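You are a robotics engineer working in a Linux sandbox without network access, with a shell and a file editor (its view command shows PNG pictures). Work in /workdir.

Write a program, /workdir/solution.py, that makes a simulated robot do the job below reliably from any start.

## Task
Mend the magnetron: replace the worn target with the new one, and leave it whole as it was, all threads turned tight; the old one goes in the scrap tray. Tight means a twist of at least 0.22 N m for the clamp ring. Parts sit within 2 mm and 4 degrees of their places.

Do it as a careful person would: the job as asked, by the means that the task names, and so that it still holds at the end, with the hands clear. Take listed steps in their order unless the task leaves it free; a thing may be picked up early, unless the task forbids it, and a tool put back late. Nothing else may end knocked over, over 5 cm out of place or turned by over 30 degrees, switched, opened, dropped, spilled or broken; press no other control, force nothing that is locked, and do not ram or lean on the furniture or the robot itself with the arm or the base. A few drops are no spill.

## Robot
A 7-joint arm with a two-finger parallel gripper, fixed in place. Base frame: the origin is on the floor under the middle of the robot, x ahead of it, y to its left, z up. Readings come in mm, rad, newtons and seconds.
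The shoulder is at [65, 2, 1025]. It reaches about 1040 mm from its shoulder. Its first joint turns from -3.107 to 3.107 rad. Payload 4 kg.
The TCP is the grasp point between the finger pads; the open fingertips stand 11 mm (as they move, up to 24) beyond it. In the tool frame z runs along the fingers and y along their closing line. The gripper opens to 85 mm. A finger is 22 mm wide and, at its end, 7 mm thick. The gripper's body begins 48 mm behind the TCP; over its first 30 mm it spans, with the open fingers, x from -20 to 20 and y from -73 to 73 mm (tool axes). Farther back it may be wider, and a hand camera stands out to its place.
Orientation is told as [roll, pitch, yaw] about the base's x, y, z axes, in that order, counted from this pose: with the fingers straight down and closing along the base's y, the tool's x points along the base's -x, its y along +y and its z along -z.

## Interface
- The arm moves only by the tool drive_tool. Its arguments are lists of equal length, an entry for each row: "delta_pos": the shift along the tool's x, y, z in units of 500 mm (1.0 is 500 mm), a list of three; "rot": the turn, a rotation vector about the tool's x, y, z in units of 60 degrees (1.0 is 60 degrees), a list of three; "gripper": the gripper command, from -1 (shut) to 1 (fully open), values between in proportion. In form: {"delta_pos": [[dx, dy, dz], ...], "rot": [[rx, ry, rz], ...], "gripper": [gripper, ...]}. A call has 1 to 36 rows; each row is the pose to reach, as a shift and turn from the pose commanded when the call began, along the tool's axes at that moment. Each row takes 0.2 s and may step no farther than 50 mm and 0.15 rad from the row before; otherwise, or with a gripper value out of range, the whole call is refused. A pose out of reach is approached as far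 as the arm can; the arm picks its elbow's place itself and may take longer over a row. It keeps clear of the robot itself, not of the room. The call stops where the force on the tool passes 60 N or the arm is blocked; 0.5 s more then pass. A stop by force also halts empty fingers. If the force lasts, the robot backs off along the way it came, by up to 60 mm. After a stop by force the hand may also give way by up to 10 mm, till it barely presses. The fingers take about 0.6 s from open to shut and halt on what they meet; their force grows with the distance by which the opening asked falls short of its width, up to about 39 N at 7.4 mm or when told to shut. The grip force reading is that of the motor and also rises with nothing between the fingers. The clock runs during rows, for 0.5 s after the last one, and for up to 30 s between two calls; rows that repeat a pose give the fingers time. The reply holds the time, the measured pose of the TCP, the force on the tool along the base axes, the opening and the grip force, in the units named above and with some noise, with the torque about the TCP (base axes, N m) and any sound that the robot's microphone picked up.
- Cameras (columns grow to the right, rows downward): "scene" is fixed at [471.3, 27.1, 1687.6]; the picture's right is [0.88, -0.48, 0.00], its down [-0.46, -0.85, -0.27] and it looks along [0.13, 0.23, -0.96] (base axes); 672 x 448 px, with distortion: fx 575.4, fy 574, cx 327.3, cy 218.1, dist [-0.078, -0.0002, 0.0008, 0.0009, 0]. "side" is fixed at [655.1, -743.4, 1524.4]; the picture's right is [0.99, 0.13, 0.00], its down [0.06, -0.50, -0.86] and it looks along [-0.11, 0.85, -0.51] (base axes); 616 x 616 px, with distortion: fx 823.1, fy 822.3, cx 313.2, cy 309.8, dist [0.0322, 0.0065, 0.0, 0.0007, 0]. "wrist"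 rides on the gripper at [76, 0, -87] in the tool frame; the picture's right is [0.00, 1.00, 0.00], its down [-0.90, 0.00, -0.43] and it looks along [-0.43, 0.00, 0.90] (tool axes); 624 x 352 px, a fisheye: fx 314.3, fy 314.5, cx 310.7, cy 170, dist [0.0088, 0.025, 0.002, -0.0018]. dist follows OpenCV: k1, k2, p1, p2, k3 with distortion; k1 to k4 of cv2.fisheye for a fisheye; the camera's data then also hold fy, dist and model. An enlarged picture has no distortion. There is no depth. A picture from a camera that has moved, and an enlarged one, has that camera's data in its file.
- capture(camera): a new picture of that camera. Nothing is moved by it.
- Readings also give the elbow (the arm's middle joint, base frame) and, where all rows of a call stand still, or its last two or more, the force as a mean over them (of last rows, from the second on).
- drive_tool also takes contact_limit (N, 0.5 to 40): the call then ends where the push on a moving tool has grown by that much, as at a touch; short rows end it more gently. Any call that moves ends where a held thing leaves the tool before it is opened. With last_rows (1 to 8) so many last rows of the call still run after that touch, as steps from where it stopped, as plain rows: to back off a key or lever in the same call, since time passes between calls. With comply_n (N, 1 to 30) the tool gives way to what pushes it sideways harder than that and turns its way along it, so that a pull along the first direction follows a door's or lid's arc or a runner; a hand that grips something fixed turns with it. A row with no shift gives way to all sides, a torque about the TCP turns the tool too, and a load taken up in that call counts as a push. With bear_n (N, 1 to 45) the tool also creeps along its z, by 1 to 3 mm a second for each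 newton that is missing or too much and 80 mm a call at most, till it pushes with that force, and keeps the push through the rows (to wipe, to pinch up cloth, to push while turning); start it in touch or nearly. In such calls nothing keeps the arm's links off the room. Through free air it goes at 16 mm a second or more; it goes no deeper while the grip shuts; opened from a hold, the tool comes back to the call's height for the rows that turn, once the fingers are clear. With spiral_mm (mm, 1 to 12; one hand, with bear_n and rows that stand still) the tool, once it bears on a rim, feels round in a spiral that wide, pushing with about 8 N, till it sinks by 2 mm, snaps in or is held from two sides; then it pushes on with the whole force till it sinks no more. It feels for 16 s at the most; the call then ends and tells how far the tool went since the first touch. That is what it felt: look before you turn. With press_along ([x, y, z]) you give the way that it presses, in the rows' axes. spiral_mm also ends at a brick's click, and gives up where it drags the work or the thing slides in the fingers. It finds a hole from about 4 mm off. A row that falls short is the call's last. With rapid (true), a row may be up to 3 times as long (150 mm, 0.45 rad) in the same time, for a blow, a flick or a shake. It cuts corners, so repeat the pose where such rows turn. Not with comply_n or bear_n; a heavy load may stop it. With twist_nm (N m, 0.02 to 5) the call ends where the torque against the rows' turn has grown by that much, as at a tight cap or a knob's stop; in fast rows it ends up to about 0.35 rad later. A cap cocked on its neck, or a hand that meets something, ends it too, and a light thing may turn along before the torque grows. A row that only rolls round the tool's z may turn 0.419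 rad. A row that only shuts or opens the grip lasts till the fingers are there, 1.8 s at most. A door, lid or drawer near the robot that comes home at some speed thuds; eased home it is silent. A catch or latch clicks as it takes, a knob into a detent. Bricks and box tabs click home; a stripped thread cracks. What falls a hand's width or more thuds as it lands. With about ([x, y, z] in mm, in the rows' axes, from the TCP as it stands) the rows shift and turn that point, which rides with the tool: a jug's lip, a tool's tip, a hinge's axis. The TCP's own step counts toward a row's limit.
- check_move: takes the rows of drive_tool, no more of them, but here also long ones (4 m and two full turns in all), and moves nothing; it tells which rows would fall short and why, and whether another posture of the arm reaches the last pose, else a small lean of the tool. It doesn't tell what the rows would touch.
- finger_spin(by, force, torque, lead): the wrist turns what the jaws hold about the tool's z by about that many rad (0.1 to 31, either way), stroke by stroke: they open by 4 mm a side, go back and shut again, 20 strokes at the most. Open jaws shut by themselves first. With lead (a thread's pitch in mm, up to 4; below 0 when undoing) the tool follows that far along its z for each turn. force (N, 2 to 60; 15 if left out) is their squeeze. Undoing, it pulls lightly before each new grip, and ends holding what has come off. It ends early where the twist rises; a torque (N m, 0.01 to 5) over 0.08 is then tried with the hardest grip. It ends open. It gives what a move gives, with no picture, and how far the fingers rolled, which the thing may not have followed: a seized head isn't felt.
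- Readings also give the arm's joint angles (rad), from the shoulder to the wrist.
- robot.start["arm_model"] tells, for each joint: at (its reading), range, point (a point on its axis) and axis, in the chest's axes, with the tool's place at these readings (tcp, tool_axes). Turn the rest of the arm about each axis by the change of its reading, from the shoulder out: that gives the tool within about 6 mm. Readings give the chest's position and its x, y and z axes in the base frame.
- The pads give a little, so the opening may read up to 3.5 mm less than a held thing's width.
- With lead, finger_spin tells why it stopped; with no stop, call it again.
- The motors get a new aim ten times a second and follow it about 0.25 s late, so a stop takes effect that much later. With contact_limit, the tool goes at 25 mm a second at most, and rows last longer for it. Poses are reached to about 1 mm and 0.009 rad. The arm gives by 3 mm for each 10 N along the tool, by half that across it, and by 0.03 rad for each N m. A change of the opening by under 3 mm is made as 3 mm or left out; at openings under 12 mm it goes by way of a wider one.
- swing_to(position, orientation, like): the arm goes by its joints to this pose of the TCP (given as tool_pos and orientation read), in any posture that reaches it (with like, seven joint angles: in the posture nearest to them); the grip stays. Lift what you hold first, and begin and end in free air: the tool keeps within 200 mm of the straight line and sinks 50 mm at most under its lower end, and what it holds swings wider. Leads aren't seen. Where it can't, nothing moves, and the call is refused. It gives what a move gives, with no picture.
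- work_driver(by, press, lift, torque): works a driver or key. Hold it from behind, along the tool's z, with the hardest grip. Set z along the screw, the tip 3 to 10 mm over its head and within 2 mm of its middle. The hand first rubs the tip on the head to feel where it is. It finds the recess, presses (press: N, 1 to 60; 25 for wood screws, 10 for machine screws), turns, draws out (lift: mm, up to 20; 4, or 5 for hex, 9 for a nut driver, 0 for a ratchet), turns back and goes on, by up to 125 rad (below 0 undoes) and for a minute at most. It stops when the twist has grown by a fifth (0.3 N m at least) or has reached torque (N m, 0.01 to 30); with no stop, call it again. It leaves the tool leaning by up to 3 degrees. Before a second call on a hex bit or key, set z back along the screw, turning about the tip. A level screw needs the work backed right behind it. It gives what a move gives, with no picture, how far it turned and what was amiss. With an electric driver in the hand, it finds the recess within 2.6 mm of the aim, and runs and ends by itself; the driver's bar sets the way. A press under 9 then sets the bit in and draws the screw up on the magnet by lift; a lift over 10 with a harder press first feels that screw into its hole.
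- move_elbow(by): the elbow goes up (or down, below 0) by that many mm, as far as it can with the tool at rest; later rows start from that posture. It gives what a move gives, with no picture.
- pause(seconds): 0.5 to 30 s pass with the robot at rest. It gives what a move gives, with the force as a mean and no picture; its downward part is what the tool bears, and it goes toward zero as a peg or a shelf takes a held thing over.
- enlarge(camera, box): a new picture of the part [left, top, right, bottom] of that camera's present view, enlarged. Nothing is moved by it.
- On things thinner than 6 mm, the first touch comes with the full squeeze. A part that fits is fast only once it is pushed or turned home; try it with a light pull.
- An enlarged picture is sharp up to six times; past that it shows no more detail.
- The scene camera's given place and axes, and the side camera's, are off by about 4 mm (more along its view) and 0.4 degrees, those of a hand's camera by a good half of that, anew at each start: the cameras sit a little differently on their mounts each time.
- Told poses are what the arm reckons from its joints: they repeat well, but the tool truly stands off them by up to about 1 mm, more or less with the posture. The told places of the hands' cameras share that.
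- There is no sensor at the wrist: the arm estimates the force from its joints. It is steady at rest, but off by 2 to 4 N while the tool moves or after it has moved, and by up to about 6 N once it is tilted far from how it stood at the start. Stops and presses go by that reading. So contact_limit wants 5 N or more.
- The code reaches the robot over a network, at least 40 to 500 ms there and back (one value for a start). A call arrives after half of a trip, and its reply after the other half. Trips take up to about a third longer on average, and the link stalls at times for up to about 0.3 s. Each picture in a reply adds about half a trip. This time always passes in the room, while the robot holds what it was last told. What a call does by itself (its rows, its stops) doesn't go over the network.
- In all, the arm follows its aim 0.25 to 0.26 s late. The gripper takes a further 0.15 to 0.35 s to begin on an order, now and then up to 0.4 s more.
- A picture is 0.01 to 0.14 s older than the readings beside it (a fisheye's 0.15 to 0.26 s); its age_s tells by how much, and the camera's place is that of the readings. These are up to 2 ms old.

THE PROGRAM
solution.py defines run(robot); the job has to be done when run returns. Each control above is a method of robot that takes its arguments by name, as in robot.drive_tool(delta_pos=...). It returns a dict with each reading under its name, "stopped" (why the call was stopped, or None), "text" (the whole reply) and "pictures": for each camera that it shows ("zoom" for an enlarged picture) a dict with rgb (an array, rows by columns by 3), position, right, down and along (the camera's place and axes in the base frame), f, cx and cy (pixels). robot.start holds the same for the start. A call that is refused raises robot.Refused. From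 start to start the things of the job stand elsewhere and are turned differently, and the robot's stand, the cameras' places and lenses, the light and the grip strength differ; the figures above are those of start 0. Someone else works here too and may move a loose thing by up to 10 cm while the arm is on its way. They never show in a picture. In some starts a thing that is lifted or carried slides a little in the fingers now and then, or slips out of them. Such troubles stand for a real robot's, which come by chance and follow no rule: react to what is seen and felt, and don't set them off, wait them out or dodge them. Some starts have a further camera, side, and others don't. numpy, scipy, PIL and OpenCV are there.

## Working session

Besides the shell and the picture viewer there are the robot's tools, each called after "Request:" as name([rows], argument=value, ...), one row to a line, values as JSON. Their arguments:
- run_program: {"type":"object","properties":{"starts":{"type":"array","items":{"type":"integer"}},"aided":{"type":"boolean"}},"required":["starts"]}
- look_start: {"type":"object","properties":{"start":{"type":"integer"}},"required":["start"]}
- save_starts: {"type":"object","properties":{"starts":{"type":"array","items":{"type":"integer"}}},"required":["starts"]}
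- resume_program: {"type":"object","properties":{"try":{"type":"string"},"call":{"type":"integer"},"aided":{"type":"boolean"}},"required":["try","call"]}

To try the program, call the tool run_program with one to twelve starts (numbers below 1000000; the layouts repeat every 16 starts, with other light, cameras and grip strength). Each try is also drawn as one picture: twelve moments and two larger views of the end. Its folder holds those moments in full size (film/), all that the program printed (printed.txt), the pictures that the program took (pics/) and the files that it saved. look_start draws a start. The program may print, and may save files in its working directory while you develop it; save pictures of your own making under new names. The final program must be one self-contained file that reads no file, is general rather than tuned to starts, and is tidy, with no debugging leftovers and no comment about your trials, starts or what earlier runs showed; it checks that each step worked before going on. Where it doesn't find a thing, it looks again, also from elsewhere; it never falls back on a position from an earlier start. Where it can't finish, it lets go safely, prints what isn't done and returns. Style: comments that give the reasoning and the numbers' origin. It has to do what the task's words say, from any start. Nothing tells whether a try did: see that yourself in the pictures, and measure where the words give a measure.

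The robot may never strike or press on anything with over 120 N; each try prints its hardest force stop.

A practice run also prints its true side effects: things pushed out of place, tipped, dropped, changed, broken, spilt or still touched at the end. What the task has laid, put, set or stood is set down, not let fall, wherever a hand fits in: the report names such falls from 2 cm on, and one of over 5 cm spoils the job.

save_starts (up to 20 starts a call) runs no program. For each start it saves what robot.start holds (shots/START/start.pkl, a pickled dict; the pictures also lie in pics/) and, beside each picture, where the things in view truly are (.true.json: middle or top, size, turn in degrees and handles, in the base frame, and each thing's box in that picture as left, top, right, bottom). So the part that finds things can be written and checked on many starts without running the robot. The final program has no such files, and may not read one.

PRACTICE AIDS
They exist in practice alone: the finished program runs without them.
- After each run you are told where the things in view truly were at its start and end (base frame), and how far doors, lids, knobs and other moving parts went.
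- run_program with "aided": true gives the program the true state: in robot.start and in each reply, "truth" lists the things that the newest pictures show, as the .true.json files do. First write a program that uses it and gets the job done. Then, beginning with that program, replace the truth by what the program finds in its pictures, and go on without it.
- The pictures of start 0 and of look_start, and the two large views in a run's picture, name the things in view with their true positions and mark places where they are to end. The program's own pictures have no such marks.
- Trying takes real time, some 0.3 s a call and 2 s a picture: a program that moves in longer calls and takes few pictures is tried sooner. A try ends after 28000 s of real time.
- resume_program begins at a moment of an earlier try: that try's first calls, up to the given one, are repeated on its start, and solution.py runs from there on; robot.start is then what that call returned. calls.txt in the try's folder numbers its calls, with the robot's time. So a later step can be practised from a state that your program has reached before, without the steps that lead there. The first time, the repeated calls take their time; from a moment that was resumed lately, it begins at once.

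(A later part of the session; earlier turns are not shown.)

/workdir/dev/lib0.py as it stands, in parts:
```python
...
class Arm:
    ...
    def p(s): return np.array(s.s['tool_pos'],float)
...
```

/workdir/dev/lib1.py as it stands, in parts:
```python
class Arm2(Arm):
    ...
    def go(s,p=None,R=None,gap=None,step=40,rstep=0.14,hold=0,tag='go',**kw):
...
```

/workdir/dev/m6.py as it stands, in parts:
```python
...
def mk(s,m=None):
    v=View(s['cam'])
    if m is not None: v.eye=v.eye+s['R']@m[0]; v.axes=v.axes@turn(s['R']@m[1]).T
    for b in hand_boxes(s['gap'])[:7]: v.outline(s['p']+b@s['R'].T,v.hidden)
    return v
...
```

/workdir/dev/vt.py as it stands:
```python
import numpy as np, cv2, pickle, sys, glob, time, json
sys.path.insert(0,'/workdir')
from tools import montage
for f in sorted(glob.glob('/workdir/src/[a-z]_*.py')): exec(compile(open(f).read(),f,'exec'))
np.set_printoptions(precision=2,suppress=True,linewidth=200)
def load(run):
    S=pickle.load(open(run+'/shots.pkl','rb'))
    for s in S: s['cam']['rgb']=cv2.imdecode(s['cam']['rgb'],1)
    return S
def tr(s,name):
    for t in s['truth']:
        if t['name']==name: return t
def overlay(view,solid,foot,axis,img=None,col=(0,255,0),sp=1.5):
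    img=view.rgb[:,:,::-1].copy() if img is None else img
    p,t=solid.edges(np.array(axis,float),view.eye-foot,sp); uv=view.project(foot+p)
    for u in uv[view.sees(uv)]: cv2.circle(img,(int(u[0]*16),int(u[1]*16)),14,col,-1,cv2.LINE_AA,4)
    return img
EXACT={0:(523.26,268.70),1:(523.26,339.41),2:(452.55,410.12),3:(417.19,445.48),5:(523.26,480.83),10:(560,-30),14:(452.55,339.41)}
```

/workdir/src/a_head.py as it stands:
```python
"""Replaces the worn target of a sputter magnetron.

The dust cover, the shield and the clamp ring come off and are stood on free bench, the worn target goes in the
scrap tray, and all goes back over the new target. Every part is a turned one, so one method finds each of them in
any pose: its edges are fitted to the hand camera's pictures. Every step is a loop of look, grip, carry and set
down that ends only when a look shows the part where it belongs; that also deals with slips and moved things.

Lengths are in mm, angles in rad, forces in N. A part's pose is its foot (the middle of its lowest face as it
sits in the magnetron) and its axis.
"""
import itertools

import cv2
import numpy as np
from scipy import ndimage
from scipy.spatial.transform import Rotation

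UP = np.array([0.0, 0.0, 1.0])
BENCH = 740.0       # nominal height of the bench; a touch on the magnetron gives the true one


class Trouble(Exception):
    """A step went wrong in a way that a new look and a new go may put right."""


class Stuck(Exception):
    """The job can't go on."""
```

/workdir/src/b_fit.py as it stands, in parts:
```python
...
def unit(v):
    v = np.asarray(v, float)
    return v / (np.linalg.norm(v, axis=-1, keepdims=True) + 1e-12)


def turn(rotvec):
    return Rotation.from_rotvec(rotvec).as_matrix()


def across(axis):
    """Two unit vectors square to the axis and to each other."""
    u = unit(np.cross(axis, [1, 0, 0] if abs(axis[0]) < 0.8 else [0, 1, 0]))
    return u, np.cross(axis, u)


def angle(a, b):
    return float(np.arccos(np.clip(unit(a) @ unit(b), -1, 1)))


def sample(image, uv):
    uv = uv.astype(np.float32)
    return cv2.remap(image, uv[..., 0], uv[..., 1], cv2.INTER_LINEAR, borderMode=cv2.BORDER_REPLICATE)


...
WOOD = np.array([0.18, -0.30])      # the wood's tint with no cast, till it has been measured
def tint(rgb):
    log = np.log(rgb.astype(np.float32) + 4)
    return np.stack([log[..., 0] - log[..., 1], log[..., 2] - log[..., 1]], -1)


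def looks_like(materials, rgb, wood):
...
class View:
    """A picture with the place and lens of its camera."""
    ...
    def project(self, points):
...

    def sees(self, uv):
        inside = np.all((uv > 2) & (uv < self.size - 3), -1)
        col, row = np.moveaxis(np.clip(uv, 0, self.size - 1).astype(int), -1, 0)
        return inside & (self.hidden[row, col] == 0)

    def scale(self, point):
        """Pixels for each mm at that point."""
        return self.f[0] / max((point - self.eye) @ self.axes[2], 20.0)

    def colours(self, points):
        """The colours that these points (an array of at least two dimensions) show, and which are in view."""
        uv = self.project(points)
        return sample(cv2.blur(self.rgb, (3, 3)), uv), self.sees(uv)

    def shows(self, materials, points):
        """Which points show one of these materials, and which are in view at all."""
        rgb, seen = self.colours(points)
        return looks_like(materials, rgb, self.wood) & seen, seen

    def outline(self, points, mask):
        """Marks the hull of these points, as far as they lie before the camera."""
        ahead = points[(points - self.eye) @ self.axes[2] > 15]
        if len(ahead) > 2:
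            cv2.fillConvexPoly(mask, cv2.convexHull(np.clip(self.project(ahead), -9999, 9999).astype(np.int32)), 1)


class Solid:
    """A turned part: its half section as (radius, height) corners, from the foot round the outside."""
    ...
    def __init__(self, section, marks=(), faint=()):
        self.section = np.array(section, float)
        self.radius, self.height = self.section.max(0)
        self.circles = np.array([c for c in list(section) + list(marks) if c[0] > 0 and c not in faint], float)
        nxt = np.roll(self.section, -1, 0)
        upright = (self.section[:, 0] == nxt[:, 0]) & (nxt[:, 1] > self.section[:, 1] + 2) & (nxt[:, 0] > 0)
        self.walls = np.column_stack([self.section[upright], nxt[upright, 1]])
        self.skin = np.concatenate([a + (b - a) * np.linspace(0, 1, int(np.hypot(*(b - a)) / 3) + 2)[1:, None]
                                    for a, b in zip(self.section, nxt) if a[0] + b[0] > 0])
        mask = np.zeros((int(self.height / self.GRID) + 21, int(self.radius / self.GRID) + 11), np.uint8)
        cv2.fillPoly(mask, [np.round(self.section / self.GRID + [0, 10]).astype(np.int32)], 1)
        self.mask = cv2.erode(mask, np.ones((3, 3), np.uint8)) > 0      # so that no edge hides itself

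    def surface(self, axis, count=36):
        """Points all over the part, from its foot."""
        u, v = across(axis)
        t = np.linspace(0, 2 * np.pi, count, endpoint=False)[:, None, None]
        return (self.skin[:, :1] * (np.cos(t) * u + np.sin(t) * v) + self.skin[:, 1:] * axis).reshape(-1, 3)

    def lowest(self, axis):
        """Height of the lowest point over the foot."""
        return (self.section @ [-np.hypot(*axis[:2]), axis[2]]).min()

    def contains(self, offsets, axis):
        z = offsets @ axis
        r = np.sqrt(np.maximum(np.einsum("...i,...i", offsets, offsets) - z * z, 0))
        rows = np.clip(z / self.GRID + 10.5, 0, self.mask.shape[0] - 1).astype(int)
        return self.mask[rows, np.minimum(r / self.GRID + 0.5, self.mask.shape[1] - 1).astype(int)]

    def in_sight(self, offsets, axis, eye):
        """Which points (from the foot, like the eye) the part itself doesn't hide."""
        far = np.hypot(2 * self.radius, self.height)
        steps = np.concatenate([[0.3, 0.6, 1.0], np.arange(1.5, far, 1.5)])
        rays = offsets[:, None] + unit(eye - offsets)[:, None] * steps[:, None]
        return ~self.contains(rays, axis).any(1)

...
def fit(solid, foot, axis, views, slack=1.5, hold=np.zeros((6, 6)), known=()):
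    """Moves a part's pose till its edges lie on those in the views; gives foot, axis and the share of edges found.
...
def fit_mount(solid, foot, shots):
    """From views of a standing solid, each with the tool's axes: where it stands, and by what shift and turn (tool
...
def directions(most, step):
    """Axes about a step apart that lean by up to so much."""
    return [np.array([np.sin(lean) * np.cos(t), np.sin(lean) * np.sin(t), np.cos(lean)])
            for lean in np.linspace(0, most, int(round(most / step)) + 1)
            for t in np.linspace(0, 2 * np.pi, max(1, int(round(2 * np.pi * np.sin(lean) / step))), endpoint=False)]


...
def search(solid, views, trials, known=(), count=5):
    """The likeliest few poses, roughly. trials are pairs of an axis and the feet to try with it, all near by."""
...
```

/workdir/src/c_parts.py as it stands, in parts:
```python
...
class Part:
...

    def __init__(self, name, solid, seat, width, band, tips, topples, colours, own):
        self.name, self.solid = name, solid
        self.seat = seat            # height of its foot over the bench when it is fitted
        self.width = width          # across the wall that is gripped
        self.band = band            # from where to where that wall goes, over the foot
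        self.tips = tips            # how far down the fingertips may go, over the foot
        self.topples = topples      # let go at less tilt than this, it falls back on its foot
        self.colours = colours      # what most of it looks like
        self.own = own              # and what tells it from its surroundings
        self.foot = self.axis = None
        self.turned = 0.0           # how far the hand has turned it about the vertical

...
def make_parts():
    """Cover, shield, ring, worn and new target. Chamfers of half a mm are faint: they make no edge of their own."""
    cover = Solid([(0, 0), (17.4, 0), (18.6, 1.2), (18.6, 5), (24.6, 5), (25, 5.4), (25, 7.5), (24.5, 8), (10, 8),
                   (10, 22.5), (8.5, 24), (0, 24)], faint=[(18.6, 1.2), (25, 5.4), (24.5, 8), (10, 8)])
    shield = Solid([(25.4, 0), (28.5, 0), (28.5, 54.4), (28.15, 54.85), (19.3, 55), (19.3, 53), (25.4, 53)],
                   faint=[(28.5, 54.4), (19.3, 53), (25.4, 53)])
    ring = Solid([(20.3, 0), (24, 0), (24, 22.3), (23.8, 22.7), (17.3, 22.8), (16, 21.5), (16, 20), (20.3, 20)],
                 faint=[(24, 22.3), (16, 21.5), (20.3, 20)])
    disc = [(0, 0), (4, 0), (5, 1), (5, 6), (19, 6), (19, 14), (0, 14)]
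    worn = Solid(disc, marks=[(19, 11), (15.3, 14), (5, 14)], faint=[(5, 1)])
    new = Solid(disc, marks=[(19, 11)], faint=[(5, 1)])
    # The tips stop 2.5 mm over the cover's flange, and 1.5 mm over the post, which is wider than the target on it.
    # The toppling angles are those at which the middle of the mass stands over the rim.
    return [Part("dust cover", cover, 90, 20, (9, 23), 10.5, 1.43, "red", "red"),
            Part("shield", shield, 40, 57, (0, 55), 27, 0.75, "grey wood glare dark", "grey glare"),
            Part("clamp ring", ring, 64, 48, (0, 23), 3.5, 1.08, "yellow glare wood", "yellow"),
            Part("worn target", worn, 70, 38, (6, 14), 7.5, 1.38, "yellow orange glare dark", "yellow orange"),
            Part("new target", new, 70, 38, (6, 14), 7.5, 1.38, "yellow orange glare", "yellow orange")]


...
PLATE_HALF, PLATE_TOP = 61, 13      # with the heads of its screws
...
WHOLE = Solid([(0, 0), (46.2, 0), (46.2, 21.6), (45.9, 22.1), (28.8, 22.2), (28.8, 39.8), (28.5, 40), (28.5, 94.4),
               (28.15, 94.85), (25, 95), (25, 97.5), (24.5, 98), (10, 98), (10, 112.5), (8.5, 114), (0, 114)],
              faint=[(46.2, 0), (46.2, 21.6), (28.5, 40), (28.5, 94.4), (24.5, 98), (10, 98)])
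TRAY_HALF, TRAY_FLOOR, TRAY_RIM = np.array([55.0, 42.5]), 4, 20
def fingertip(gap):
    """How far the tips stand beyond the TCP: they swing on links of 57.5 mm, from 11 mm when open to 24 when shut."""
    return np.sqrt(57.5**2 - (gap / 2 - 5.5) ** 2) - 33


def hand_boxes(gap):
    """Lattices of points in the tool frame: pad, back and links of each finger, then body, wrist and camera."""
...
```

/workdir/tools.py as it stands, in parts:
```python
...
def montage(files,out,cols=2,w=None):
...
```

View /workdir/tmp/a.png

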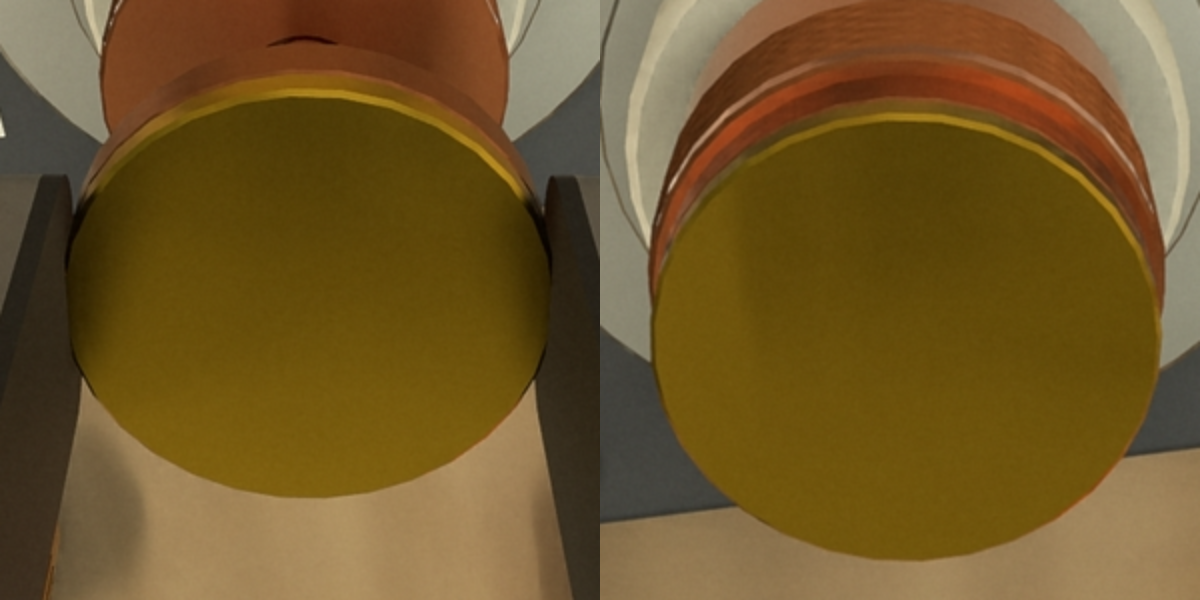

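```bash
cd /workdir; python3 - <<'E'
s=open('src/c_parts.py').read()
s=s.replace("def __init__(self, name, solid, seat, width, band, tips, topples, colours, own):","def __init__(self, name, solid, seat, play, width, tips, topples, colours, own):")
s=s.replace('''        self.width = width          # across the wall that is gripped
        self.band = band            # from where to where that wall goes, over the foot
''','''        self.play = play            # how far over that it may rest before it is pressed or screwed home
        self.width = width          # across the wall that is gripped
''')
a=s.index('    disc = ['); b=s.index('    # The tips stop')
s=s[:a]+'''    under = [(0, 0), (4, 0), (5, 1), (5, 6), (19, 6)]
    worn = Solid(under + [(19, 14), (0, 14)], marks=[(19, 11), (15.3, 14), (5, 14)], faint=[(5, 1)])
    new = Solid(under + [(19, 13.5), (18.5, 14), (0, 14)], marks=[(19, 11)], faint=[(5, 1), (19, 13.5)])
'''+s[b:]
s=s.replace('90, 20, (9, 23), 10.5','90, 4.5, 20, 10.5').replace('40, 57, (0, 55), 27','40, 5.5, 57, 27').replace('64, 48, (0, 23), 3.5','64, 5.5, 48, 3.5').replace('70, 38, (6, 14), 7.5','70, 2, 38, 7.5')
s+='''def hand_points(gap):
    return np.concatenate(hand_boxes(gap))


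'''
open('src/c_parts.py','w').write(s)
E
cat > src/d_arm.py <<'E'
# ---------------------------------------------------------------------------------------------
# The arm and the cameras
# ---------------------------------------------------------------------------------------------

DOWN = np.diag([-1.0, 1.0, -1.0])       # the tool's axes (columns) at zero roll, pitch and yaw
STROKE = 2.6                            # the last joint is used to either side of its middle by this much, of 3.05
REACH = 715                             # of the wrist from the shoulder: 735 with a straight elbow
WRIST = 310                             # from the TCP back to the wrist's middle


def sweep(start, end, step, laps=0):
    """Poses from one to the other: the tool's z swings the short way, and it rolls with so many laps added."""
    (pos, axes), (end_pos, end_axes) = start, end
    swing = swing_between(axes[:, 2], end_axes[:, 2])
    rest = (turn(swing) @ axes).T @ end_axes
    roll = np.arctan2(rest[1, 0], rest[0, 0]) + 2 * np.pi * laps
    count = int(max(np.linalg.norm(end_pos - pos) / step, np.hypot(np.linalg.norm(swing), roll) / 0.14)) + 1
    return [(pos + (end_pos - pos) * f, turn(swing * f) @ axes @ turn([0, 0, roll * f]))
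            for f in np.arange(1, count + 1) / count]


class Arm:
    """Moves the tool in the base frame. Rows count from the pose last commanded, so that is kept as the aim."""

    def __init__(self, robot):
        self.robot, self.readings = robot, robot.start
        self.aim = self.pos, self.axes
        self.opening = min(self.gap, 85)
        self.held_width = None      # of the thing in the fingers
        self.heard = ""
        model, chest = robot.start["arm_model"], np.array(robot.start["chest axes"])
        self.pivots = robot.start["chest position"] + np.array(model["point"]) @ chest
        self.joint_axes = unit(np.array(model["axis"]) @ chest)
        self.home = np.array(model["at"]), self.pos, self.axes
        self.limits = np.array(model["range"])
        self.limits[5, 0] = 0       # with a straight wrist the two joints beside it would have to spin round
        self.shoulder = np.array([*self.pivots[0, :2], self.pivots[1, 2]])

    pos = property(lambda self: np.array(self.readings["tool_pos"], float))
    axes = property(lambda self: Rotation.from_euler("xyz", self.readings["orientation"]).as_matrix() @ DOWN)
    joints = property(lambda self: np.array(self.readings["joint angles"], float))
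    gap = property(lambda self: self.readings["finger_gap"])

    def bearing(self, point):
        return np.arctan2(*(point[:2] - self.shoulder[:2])[::-1])

    def reaches(self, pos, axes):
        return np.linalg.norm(pos - WRIST * axes[:, 2] - self.shoulder) < REACH

    def kinematics(self, joints):
        at, tcp, tool = self.home
        rot, shift, pivots, axes = np.eye(3), np.zeros(3), [], []
        for pivot, axis, step in zip(self.pivots, self.joint_axes, turn(self.joint_axes * (joints - at)[:, None])):
            pivots.append(rot @ pivot + shift)
            axes.append(rot @ axis)
            rot, shift = rot @ step, shift + rot @ (pivot - step @ pivot)
        tcp = rot @ tcp + shift
        return tcp, rot @ tool, np.hstack([np.cross(axes, tcp - pivots) / WRIST, axes]).T

    def can_follow(self, poses):
        """Whether the joints stay off their ends with the elbow left as it is. Driven against the end of a joint,
        the arm swings its elbow far down instead, towards the bench."""
        joints, free = self.joints, [0, 1, 3, 4, 5, 6]
        low, high = np.minimum(self.limits[:, 0] + 0.2, joints - 0.05), np.maximum(self.limits[:, 1] - 0.2, joints + 0.05)
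        for pos, axes in poses:
            for _ in range(3):
                tcp, tool, jacobian = self.kinematics(joints)
                miss = np.concatenate([(pos - tcp) / WRIST, Rotation.from_matrix(axes @ tool.T).as_rotvec()])
                jacobian = jacobian[:, free]
                joints[free] += np.linalg.solve(jacobian.T @ jacobian + 1e-4 * np.eye(6), jacobian.T @ miss)
            if np.abs(miss).max() > 0.01 or np.any(joints < low) or np.any(joints > high):
                return False
        return True

    def take(self, reply):
        self.readings = reply
        self.heard += str(reply.get("heard", ""))
        if "commanded pose is now the measured" in reply["text"] or "out of reach" in reply["text"]:
            self.aim = self.pos, self.axes
        if self.held_width and self.gap < self.held_width - 7:
            self.held_width = None
            raise Slipped("it slipped out of the fingers")
        return reply["stopped"]

    def drive(self, poses, **options):
        """One call; gives why it stopped, if it did."""
        pos, axes = self.aim
        reply = self.robot.drive_tool(
            delta_pos=[(axes.T @ (p - pos) / 500).tolist() for p, _ in poses],
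            rot=[(Rotation.from_matrix(axes.T @ r).as_rotvec() / (np.pi / 3)).tolist() for _, r in poses],
            gripper=[self.opening / 42.5 - 1] * len(poses), **options)
        self.readings, self.aim = reply, poses[-1]
        if reply["stopped"] or "bear_n" in options:
            self.aim = self.pos, self.axes
        return self.take(reply)

    def follow(self, poses, **options):
        """Twenty rows turn by less than half a turn, so their rotation vectors don't wrap."""
        for first in range(0, len(poses), 20):
            stopped = self.drive(poses[first:first + 20], **options)
            if stopped:
                return stopped
        return None

    def move(self, poses):
        """Through free air; the last pose is repeated, so that the arm is at rest for the next picture."""
        stopped = self.follow(poses + poses[-1:])
        if stopped or np.linalg.norm(self.pos - poses[-1][0]) > 6:
            raise Trouble(f"the arm didn't get there ({stopped})")

    def line(self, pos, axes=None, step=8):
        self.move(sweep(self.aim, (np.array(pos, float), self.aim[1] if axes is None else axes), step))

    def settle(self, pos, axes):
        """Friction leaves the tool up to a mm off its aim. Taking out all of that at once would overshoot."""
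        self.line(pos, axes)
        for _ in range(3):
            miss, twist = self.pos - pos, Rotation.from_matrix(self.axes @ axes.T).as_rotvec()
            if np.abs(miss).max() < 0.45 and np.abs(twist).max() < 0.008:
                break
            self.aim = pos + 0.7 * miss, turn(0.7 * twist) @ axes
            self.line(pos, axes)

    def feel(self, pos, force=7, step=4):
        """Goes straight on till it touches something; says whether it did. The force reading jumps by some newtons
        as the arm moves, so a touch counts only if a second go gets no farther."""
        axes, touch = self.aim[1], None
        while self.follow(sweep(self.aim, (pos, axes), step if touch is None else 2), contact_limit=force):
            if touch is not None and np.linalg.norm(self.pos - touch) < 1:
                return True
            touch = self.pos
        return False

    def bear(self, force, rows, **options):
        """Pushes straight down with that force."""
        self.drive([self.aim] * rows, bear_n=force, press_along=(self.aim[1].T @ -UP).tolist(), **options)

    def roll(self, by, step, advance=0.0, **options):
        """Turns the tool about its z, and moves it along that."""
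        pos, axes = self.aim
        count = int(abs(by) / step) + 1
        poses = [(pos + axes[:, 2] * advance * f, axes @ turn([0, 0, by * f])) for f in np.arange(1, count + 1) / count]
        rows = int(2.8 / step)
        return any(self.drive(poses[first:first + rows], **options) for first in range(0, count, rows))

    def roll_to(self, joint):
        """The last joint's reading goes against the roll."""
        self.roll(self.joints[6] - joint, 0.4)

    def fingers(self, gap):
        self.held_width, self.opening = None, min(gap, 85)
        self.drive([self.aim])

    def grip(self, width):
        """Shuts the fingers with their full force. The pads give by up to 3.5 mm."""
        self.fingers(0)
        if not width - 4.5 < self.gap < width + 3:
            raise Trouble(f"the fingers shut to {self.gap:.0f} mm, not to {width:.0f}")
        self.held_width = width

    def swing(self, pos, yaw):
        """To a pose with the fingers down and the elbow up."""
        bearing = self.bearing(pos)
        last = (bearing - yaw) % (2 * np.pi) - np.pi
        self.take(self.robot.swing_to(position=pos.tolist(), orientation=[0.0, 0.0, float(yaw)],
                                      like=[float(bearing), 0.3, 0.0, 1.5, 0.0, 1.3, float(-last)]))
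        self.aim = pos, turn(UP * yaw) @ DOWN

    def raise_elbow(self):
        """The third joint is at zero where the elbow is highest."""
        if abs(self.joints[2]) > 0.35:
            self.take(self.robot.move_elbow(by=400))


class Cameras:
    """Gives views with the hand camera's true mount, and with the robot itself masked out."""

    def __init__(self, robot, arm):
        self.robot, self.arm = robot, arm
        self.lens = View(robot.start["pictures"]["wrist"])      # as a camera in the tool's frame
        self.lens.eye, self.lens.axes = arm.axes.T @ (self.lens.eye - arm.pos), self.lens.axes @ arm.axes
        self.shift, self.twist = np.zeros(3), np.zeros(3)       # how the hand camera sits off its told place
        self.scene_shift = np.zeros(3)
        self.wood = {"wrist": WOOD, "scene": WOOD}

    def from_hand(self, picture):
        view, pos, axes = View(picture, self.wood["wrist"]), self.arm.pos, self.arm.axes
        view.eye, view.axes = view.eye + axes @ self.shift, view.axes @ turn(axes @ self.twist).T
        for box in hand_boxes(self.arm.gap)[:7]:
            view.outline(pos + box @ axes.T, view.hidden)
        return view

    def wide(self):
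        return self.from_hand(self.robot.capture(camera="wrist")["pictures"]["wrist"])

    def close(self, point, radius):
        """So many mm round a point, enlarged; by six at the most, which is as far as the picture stays sharp."""
        point = self.arm.axes.T @ (point - self.arm.pos)
        half = np.clip(radius * self.lens.f[0] / np.linalg.norm(point - self.lens.eye),
                       self.lens.size[0] / 12, self.lens.size[1] / 2).astype(int)
        middle = np.clip(self.lens.project(point), half, self.lens.size - half).astype(int)
        box = [*(middle - half).tolist(), *(middle + half).tolist()]
        return self.from_hand(self.robot.enlarge(camera="wrist", box=box)["pictures"]["zoom"])

    def scene(self):
        view, arm = View(self.robot.capture(camera="scene")["pictures"]["scene"], self.wood["scene"]), self.arm
        view.eye = view.eye + self.scene_shift
        chain = [arm.shoulder, np.array(arm.readings["elbow"]), arm.pos - WRIST * arm.axes[:, 2], arm.pos + 50 * UP]
        for ends, radius in zip(zip(chain, chain[1:]), (75, 70, 100)):
            view.outline(np.concatenate([end + radius * np.array(directions(np.pi, 0.5)) for end in ends]), view.hidden)
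        return view


E
cat > src/e_bench.py <<'E'
# ---------------------------------------------------------------------------------------------
# A map of the bench round the magnetron
# ---------------------------------------------------------------------------------------------

CELL = 2.0


def plan_grid(middle, half):
    steps = np.arange(-half, half + 1, CELL)
    return np.stack(np.broadcast_arrays(middle[0] + steps[:, None], middle[1] + steps, middle[2]), -1)


def disc(radius):
    steps = np.arange(-int(radius / CELL), int(radius / CELL) + 1) * CELL
    return (np.hypot(steps[:, None], steps) <= radius).astype(np.uint8)


def blobs(weight, radius):
    """High where a round patch of that radius weighs more than what lies about it."""
    inner, outer = (cv2.filter2D(weight.astype(np.float32), -1, d / d.sum()) for d in (disc(radius), disc(2 * radius)))
    return (inner - outer) / 0.75


def peaks(score, least, apart):
    top = (score == ndimage.maximum_filter(score, int(apart / CELL))) & (score > least)
    return sorted(zip(*np.nonzero(top)), key=lambda cell: -score[cell])


def beyond_box(offsets, half, yaw):
    """How far points lie outside a rectangle about the origin (below zero: inside)."""
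    return (np.abs(offsets[..., :2] @ turn(UP * yaw)[:2, :2]) - half).max(-1)


class Bench:
    """Where there is bare wood, where the tray is, and how high things may stand."""
    HALF = 460      # as far round the magnetron as the arm could get at anything

    def __init__(self, base):
        self.base = base        # the foot of the magnetron's axis
        self.grid = plan_grid(base, self.HALF)
        self.out = np.linalg.norm(self.grid - base, axis=-1)
        self.wood = np.zeros(self.out.shape, bool)
        self.plate = self.out < PLATE_HALF * 2**0.5
        self.tray = None        # middle of its floor, and yaw

    def cells(self, points):
        index = np.round((points[..., :2] - self.grid[0, 0, :2]) / CELL).astype(int)
        return tuple(np.moveaxis(np.clip(index, 0, len(self.grid) - 1), -1, 0))

    def shown(self, view, materials, height, known):
        """Which cells show these materials at that height, and which the view shows at all: not behind a known
        part, and not at so flat an angle that low things would hide much."""
        points = self.grid + UP * height
        has, seen = view.shows(materials, points)
        behind = np.zeros_like(view.hidden)
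        for solid, foot, axis in known:
            for _, wall in zip(solid.walls, solid.wall_points(axis)):
                view.outline(foot + wall, behind)
        seen &= (sample(cv2.dilate(behind, None), view.project(points)) == 0) & (unit(view.eye - points)[..., 2] > 0.55)
        return has & seen, seen

    def update(self, views, known):
        """Whatever stands on the bench hides some wood behind it, so one view that shows wood is enough."""
        wood, seen = np.any([self.shown(view, "wood", 0, known) for view in views], 0)
        self.wood[seen] = wood[seen]
        self.find_tray(views, known)

    def find_plate(self):
        near = self.out < 100
        squares = [beyond_box(self.grid[near] - self.base, PLATE_HALF, yaw) < 0 for yaw in np.radians(np.arange(0, 90, 2))]
        self.plate[near] = min(squares, key=lambda square: self.wood[near][square].sum())

    def find_tray(self, views, known):
        """The place of a tray-sized rectangle that holds the most orange and the least wood, at the rim's height."""
        orange, wood = (np.any([self.shown(view, material, TRAY_RIM, known)[0] for view in views], 0)
                        for material in ("orange", "wood"))
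        evidence, patch = orange.astype(np.float32) - (wood & ~orange), plan_grid(np.zeros(3), 72)
        best = 0.35 * 4 * TRAY_HALF.prod() / CELL**2        # its label and what lies in it aren't orange
        if self.tray is not None and evidence[beyond_box(self.grid - self.tray[0], TRAY_HALF, self.tray[1]) < 0].min() > -1:
            best = 0.5 * 4 * TRAY_HALF.prod() / CELL**2
        for yaw in np.radians(np.arange(0, 180, 5)):
            score = cv2.filter2D(evidence, -1, (beyond_box(patch, TRAY_HALF, yaw) < 0).astype(np.float32))
            if score.max() > best:
                best = score.max()
                self.tray = self.grid[ndimage.maximum_position(score)] + UP * TRAY_FLOOR, yaw

    def beyond_tray(self, points):
        return beyond_box(points - self.tray[0], TRAY_HALF, self.tray[1]) if self.tray else np.full(points.shape[:-1], 1e3)

    def under(self, solid, foot, axis):
        return np.linalg.norm(self.grid - foot - axis * solid.height / 2, axis=-1) < solid.radius

    def heights(self, known, lifted=None):
        """Of the known things from their shapes. Anything else that isn't wood may be a leaflet, whose face rises
        by 2.2 mm for each mm from its edge, up to 270 mm. lifted is the pose of a part that is left out."""
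        tray = self.beyond_tray(self.grid)
        height = np.where(tray < 0, np.where(tray < -6, TRAY_FLOOR, TRAY_RIM), self.plate * float(PLATE_TOP))
        explained = self.wood | self.plate | (tray < 0)
        for pose in known + ([lifted] if lifted else []):
            solid, foot, axis = pose
            top = np.zeros_like(height)
            points = foot + solid.surface(axis, 90)
            np.maximum.at(top, self.cells(points), points[:, 2] - self.base[2])
            top = cv2.morphologyEx(top, cv2.MORPH_CLOSE, disc(3))
            explained |= cv2.dilate(ndimage.binary_fill_holes(top > 0).astype(np.uint8), disc(3)) > 0
            if pose is not lifted:
                height = np.maximum(height, top)
        unknown = np.minimum(2.2 * CELL * (ndimage.distance_transform_edt(~explained) - 0.5), 270)
        return self.base[2] + np.maximum(height, unknown)


class Clearance:
    """Tells by how much points would have to rise to pass over all that is on the bench, a margin to its side."""

    def __init__(self, bench, heights, margin):
        self.bench, self.heights = bench, cv2.dilate(heights, disc(margin))

    def lack(self, points):
        return (self.heights[self.bench.cells(points)] - points[..., 2]).max()


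E
python3 - <<'E'
s=open('/workdir/src/b_fit.py').read()
s=s.replace('''def sample(image''','''def swing_between(a, b):
    """The rotation vector that takes one direction to another the short way."""
    return unit(np.cross(a, b)) * angle(a, b)


def sample(image''')
s=s.replace('''    def lowest(self''','''    def wall_points(self, axis):
        """The two rims of each outer wall; their hulls make up the outline."""
        u, v = across(axis)
        t = np.linspace(0, 2 * np.pi, 24, endpoint=False)[:, None]
        return [np.concatenate([r * (np.cos(t) * u + np.sin(t) * v) + z * axis for z in (low, high)])
                for r, low, high in self.walls]

    def lowest(self''')
s=s.replace('''        upright = (self.section[:, 0] == nxt[:, 0]) & (nxt[:, 1] > self.section[:, 1] + 2) & (nxt[:, 0] > 0)''','''        upright = (abs(self.section[:, 0] - nxt[:, 0]) < 0.35) & (nxt[:, 1] > self.section[:, 1] + 2) & (nxt[:, 0] > 0)''')
open('/workdir/src/b_fit.py','w').write(s)
s=open('/workdir/src/e_bench.py').read()
s=s.replace("for _, wall in zip(solid.walls, solid.wall_points(axis)):","for wall in solid.wall_points(axis):")
a=s.index('    def under(self'); b=s.index('    def heights')
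s=s[:a]+s[b:]
open('/workdir/src/e_bench.py','w').write(s)
s=open('/workdir/src/a_head.py').read()
s=s.replace('''class Stuck(''','''class Slipped(Trouble):
    """What the fingers held has left them."""


class Stuck(''')
open('/workdir/src/a_head.py','w').write(s)
E
cat > dev/m8.py <<'E'
exec(open('dev/m6.py').read().split('if __name__')[0])
ims=[]
for st in (1,2,3,10,14):
    S=load(f'runs/012_start{st}'); F,m=pickle.load(open(f'tmp/cal{st}.pkl','rb')); B=Bench(F); kn=[(WHOLE,F,UP)]
    V=[mk(s,m) for s in S if s['tag'] in('cal','above') and s['cam'].get('model')=='fisheye']
    near=(B.out>90)&(B.out<140); rgb,seen=V[0].colours(B.grid); w=np.median(tint(rgb[near&seen]),0)
    for v in V: v.wood=w
    t0=time.time(); B.update(V[:1],kn); w1=B.wood.copy(); B.update(V,kn); B.find_plate(); t1=time.time(); H=B.heights(kn); print(st,w,B.tray,tr(S[4],'scrap tray') and tr(S[4],'scrap tray').get('top'),round(t1-t0,2),round(time.time()-t1,2))
    im=rgb[:,:,::-1].copy(); im[~w1]=im[~w1]//3; ims+=[im[50:-50,50:-50],cv2.applyColorMap(np.clip(np.sqrt(H-740)*20,0,255).astype(np.uint8),cv2.COLORMAP_TURBO)[50:-50,50:-50]]
montage(ims[::2]+ims[1::2],'tmp/a.png',5)
E
python3 dev/m8.py
```

```text
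1 [ 0.16 -0.36] (array([688.96, 269.42, 744.  ]), np.float64(2.356194490192345)) [693.0, 269.0, 744.0] 2.34 0.03
2 [ 0.16 -0.26] (array([616.82, 339.31, 744.  ]), np.float64(2.356194490192345)) [622.0, 340.0, 744.0] 2.24 0.03
3 [ 0.15 -0.28] (array([579.21, 378.22, 744.  ]), np.float64(2.356194490192345)) [587.0, 375.0, 744.0] 2.2 0.03
10 [ 0.21 -0.35] (array([ 628.55, -196.26,  744.  ]), np.float64(1.5707963267948966)) [630.0, -200.0, 744.0] 2.43 0.03
14 [ 0.17 -0.35] (array([498.04, 474.84, 744.  ]), np.float64(0.6981317007977318)) [500.0, 477.0, 744.0] 2.38 0.03
```

View /workdir/tmp/a.png

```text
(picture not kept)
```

```bash
cd /workdir; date; python3 - <<'E'
s=open('src/e_bench.py').read()
a=s.index('    def shown(self'); b=s.index('    def find_plate')
s=s[:a]+'''    def shown(self, view, height, known):
        """The colours of the cells at that height, and which the view shows at all: not behind a known part, and
        not at so flat an angle that low things would hide much."""
        points = self.grid + UP * height
        behind = np.zeros_like(view.hidden)
        for solid, foot, axis in known:
            for wall in solid.wall_points(axis):
                view.outline(foot + wall, behind)
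        rgb, seen = view.colours(points, cv2.dilate(behind, None))
        return rgb, seen & (unit(view.eye - points)[..., 2] > 0.55)

    def update(self, views, known):
        """Whatever stands on the bench hides some wood behind it, so one view that shows wood is enough."""
        shown = [(*self.shown(view, 0, known), view.wood) for view in views]
        wood = np.any([seen & looks_like("wood", rgb, its_wood) for rgb, seen, its_wood in shown], 0)
        self.wood = np.where(np.any([seen for _, seen, _ in shown], 0), wood, self.wood)
        self.find_tray(views, known)

'''+s[b:]
a=s.index('    def find_tray'); b=s.index('    def beyond_tray')
s=s[:a]+'''    def find_tray(self, views, known):
        """The place of a tray-sized rectangle that holds the most orange and the least wood, at the rim's height."""
        evidence = np.zeros(self.wood.shape, np.float32)
        for view in views:
            rgb, seen = self.shown(view, TRAY_RIM - 4, known)
            evidence += seen * (looks_like("orange", rgb, view.wood) - 1.0 * looks_like("wood", rgb, view.wood))
        self.tray_signs = np.where(evidence != 0, np.sign(evidence), self.tray_signs)
        area, patch = 4 * TRAY_HALF.prod() / CELL**2, plan_grid(np.zeros(3), 72)
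        best, self.tray = 0.3 * area, None      # its label and what lies in it aren't orange
        for yaw in np.radians(np.arange(0, 180, 5)):
            inside = beyond_box(patch, TRAY_HALF, yaw) < 0
            score = cv2.filter2D(self.tray_signs, -1, inside * np.float32(area / inside.sum()))
            if score.max() > best:
                best = score.max()
                self.tray = self.grid[np.unravel_index(score.argmax(), score.shape)] + UP * TRAY_FLOOR, yaw

'''+s[b:]
s=s.replace('''        self.tray = None        # middle of its floor, and yaw
''','''        self.tray = None        # middle of its floor, and yaw
        self.tray_signs = np.zeros(self.out.shape, np.float32)      # 1 where orange was last seen, -1 where wood
''')
s=s.replace("self.tray_signs = np.where(evidence != 0, np.sign(evidence), self.tray_signs)","self.tray_signs[evidence != 0] = np.sign(evidence[evidence != 0])")
open('src/e_bench.py','w').write(s)
s=open('src/b_fit.py').read()
a=s.index('    def sees(self'); b=s.index('    def scale(')
s=s[:a]+'''    def sees(self, uv, masked=0):
        inside = np.all((uv > 2) & (uv < self.size - 3), -1)
        col, row = np.moveaxis(np.clip(uv, 0, self.size - 1).astype(int), -1, 0)
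        return inside & ((self.hidden | masked)[row, col] == 0)

'''+s[b:]
a=s.index('    def colours(self'); b=s.index('    def outline(')
s=s[:a]+'''    def colours(self, points, masked=0):
        """The colours that a table of points shows, and which of the points are in view."""
        uv = self.project(points)
        return sample(cv2.blur(self.rgb, (3, 3)), uv), self.sees(uv, masked)

'''+s[b:]
open('src/b_fit.py','w').write(s)
E
cat > src/f_find.py <<'E'
# ---------------------------------------------------------------------------------------------
# Getting about, and finding things
# ---------------------------------------------------------------------------------------------

LOOK_HEIGHT = 155       # of the TCP over the bench for a look: the open fingers are then 30 mm over the magnetron
HIGH = 1045             # over this height the fingers pass over a leaflet that stands on the bench
SIDES = (-np.pi / 2, -3 * np.pi / 2)        # yaws from the arm's bearing that put the camera to its left and right
SURE = 0.45             # a fit on the right thing finds 0.6 to 0.9 of its edges, one on anything else a third
UPRIGHT = np.diag([0, 0, 0, 1e7, 1e7, 1e7])


class Workplace:
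    """The arm, the cameras, the map and the parts."""

    def __init__(self, robot):
        self.arm = Arm(robot)
        self.cameras = Cameras(robot, self.arm)
        self.parts = make_parts()
        self.bench = self.base = self.rest = self.first_scene = None
        self.held = self.in_hand = None     # a part, and its foot and axis in the tool's frame

    def known(self, but=None):
        return [(BODY, self.base, UP)] + [p.pose for p in self.parts if p.foot is not None and p not in (but, self.held)]

    def seat(self, part):
        return self.base + UP * part.seat

    def on_seat(self, part, play):
        off = part.foot - self.seat(part)
        return np.hypot(*off[:2]) < 2 and -2.5 < off[2] < play and angle(part.axis, UP) < 0.07

    # -- Ways

    def load(self):
        """Points of the hand and of what it holds, in the tool's frame."""
        points = hand_points(self.arm.gap if self.held else self.arm.opening)
        if self.held:
            points = np.concatenate([points, self.in_hand[0] + self.held.solid.surface(self.in_hand[1], 16)])
        return points

    def route(self, pos, axes, clearance):
        """Up, across and down to a pose, 9 mm over all that is in the way; None if the arm can't go so."""
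        arm, points = self.arm, self.load()
        start, start_axes = arm.aim
        for laps in (0, 1, -1):
            way = sweep(arm.aim, (pos, axes), 12, laps)
            top = 9 + max(p[2] + clearance.lack(p + points @ r.T) for p, r in [arm.aim] + way)
            ends = [(np.array([*p[:2], max(p[2], top)]), r) for p, r in ((start, start_axes), (pos, axes))]
            legs = [sweep(arm.aim, ends[0], 7 if self.held else 15), sweep(*ends, 20 if self.held else 35, laps)]
            if arm.can_follow(legs[0][-1:] + legs[1] + sweep(ends[1], (pos, axes), 40)):
                return legs
        return None

    def travel(self, poses, clearance):
        """Goes over the first of these poses that the arm can get to, and gives that one."""
        for pos, axes, *more in itertools.islice(poses, 60):
            legs = self.route(pos, axes, clearance)
            if legs:
                if np.linalg.norm(legs[0][-1][0] - self.arm.aim[0]) > 2:
                    self.arm.move(legs[0])
                self.arm.move(sweep(self.arm.aim, legs[1][0], 35)[:-1] + legs[1])
                return (pos, axes, *more)
        raise Trouble("the arm finds no way there")

    def lower(self, pos):
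        """Through what should be free air, but slowly and by feel."""
        if self.arm.feel(pos, force=10, step=5):
            raise Trouble("something is in the hand's way")

    def clearance(self, margin=8, lifted=None):
        return Clearance(self.bench, self.bench.heights(self.known(lifted), lifted and lifted.pose), margin)

    def hover(self, point, yaw, height=LOOK_HEIGHT):
        """Takes the open hand over a point, or as near to that as it reaches, at a yaw from the arm's bearing."""
        arm, clearance = self.arm, self.clearance()
        axes = turn(UP * (arm.bearing(point) + yaw)) @ DOWN
        back = unit([*(arm.shoulder - point)[:2], 0])
        if arm.opening < 85:
            self.rise(clearance)
            arm.fingers(85)
        poses = [(np.array([*point[:2], self.base[2] + height]) + back * short, axes) for short in range(0, 200, 15)]
        pos, _ = self.travel((pose for pose in poses if arm.reaches(*pose)
                              and clearance.lack(pose[0] + self.load() @ axes.T) < 0), clearance)
        if np.linalg.norm(arm.aim[0] - pos) > 2:
            arm.line(pos, step=15)
        arm.raise_elbow()

    def rise(self, clearance):
        arm = self.arm
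        lack = 12 + clearance.lack(arm.pos + self.load() @ arm.axes.T)
        if lack > 0:
            arm.line(arm.aim[0] + UP * min(lack, 120))

    def stand_back(self):
        """Out of the scene camera's view of the bench."""
        if self.arm.pos[2] < HIGH - 30 or angle(self.arm.axes[:, 2], -UP) > 0.3:
            self.hover(self.rest + 0.4 * (self.base - self.rest), SIDES[0], HIGH - self.base[2])
        self.arm.swing(self.rest, self.arm.bearing(self.rest) + SIDES[0])

    # -- The magnetron

    def beside(self, bearing):
        """High up and near the robot, 300 mm from its shoulder."""
        return np.array([*(self.arm.shoulder[:2] + 300 * np.array([np.cos(bearing), np.sin(bearing)])), HIGH + 45])

    def red_discs(self, view):
        """Places that look like the cover. A leaflet shows it too, so those with wood all round come first."""
        grid = plan_grid(np.array([*self.arm.shoulder[:2], BENCH + WHOLE.height - 12]), 860)
        rgb, seen = view.colours(grid)
        score = blobs(looks_like("red", rgb, view.wood) & seen, 26)
        ring, spots = 115 * np.array(directions(np.pi / 2, 0.1)[-63:]), []
        for cell in peaks(score, 0.3, 60):
            foot = np.array([*grid[cell][:2], BENCH])
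            rgb, seen = view.colours((foot + ring)[None])
            red, blue = tint(rgb[seen]).T
            if seen.sum() > 10:     # paper is all but grey, and wood is brown
                spots.append((score[cell] + 3 * min(np.median(red - blue), 0.45), foot))
        return [foot for _, foot in sorted(spots, key=lambda spot: -spot[0])]

    def check_magnetron(self, foot):
        """From high over it, since a picture of it may be on something tall."""
        arm, views = self.arm, []
        pos = np.array([*foot[:2], HIGH])
        while not arm.reaches(pos + UP * 40, DOWN):
            pos[:2] += 10 * unit((arm.shoulder - pos)[:2])
        arm.swing(pos + UP * 40, arm.bearing(pos) + SIDES[0])
        arm.fingers(85)
        for yaw in SIDES:
            arm.move(sweep(arm.aim, (pos, turn(UP * (arm.bearing(pos) + yaw)) @ DOWN), 30, 0) if yaw == SIDES[0]
                     else [(pos, arm.aim[1] @ turn([0, 0, a])) for a in np.linspace(0.13, np.pi, 24)])
            views.append((self.cameras.close(foot + UP * 70, 110), self.cameras.wide()))
        close, wide = zip(*views)
        feet = (plan_grid(foot, 44)[..., None, :] + UP * np.arange(-40, 41, 2)[:, None]).reshape(-1, 3)
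        foot, _ = search(WHOLE, close, [(UP, feet)])[0]
        foot, _, found = fit(WHOLE, foot, UP, close, 2.5, UPRIGHT)
        return (foot, wide) if found > SURE else None

    def find_magnetron(self):
        """In the scene picture, if need be with the arm out of the way, and else with the hand camera."""
        arm, cameras, tried = self.arm, self.cameras, []
        ahead = arm.bearing(arm.pos)
        for turn_by in (None, -0.7, 0.7, 0.0, -1.4, 1.4):
            views = []
            if turn_by is not None:
                place = self.beside(ahead + turn_by)
                arm.swing(place, ahead + turn_by + SIDES[0])
                views.append(cameras.wide())
            for view in [cameras.scene()] + views:
                for foot in self.red_discs(view)[:1 if turn_by is None else 2]:
                    if all(np.linalg.norm(foot - other) > 25 for other in tried):
                        tried.append(foot)
                        found = self.check_magnetron(foot)
                        if found:
                            return found
        raise Stuck("I can't find the magnetron")

    def measure_wood(self, camera, views):
        ring = (self.bench.out > 95) & (self.bench.out < 150)
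        shown = [view.colours(self.bench.grid) for view in views]
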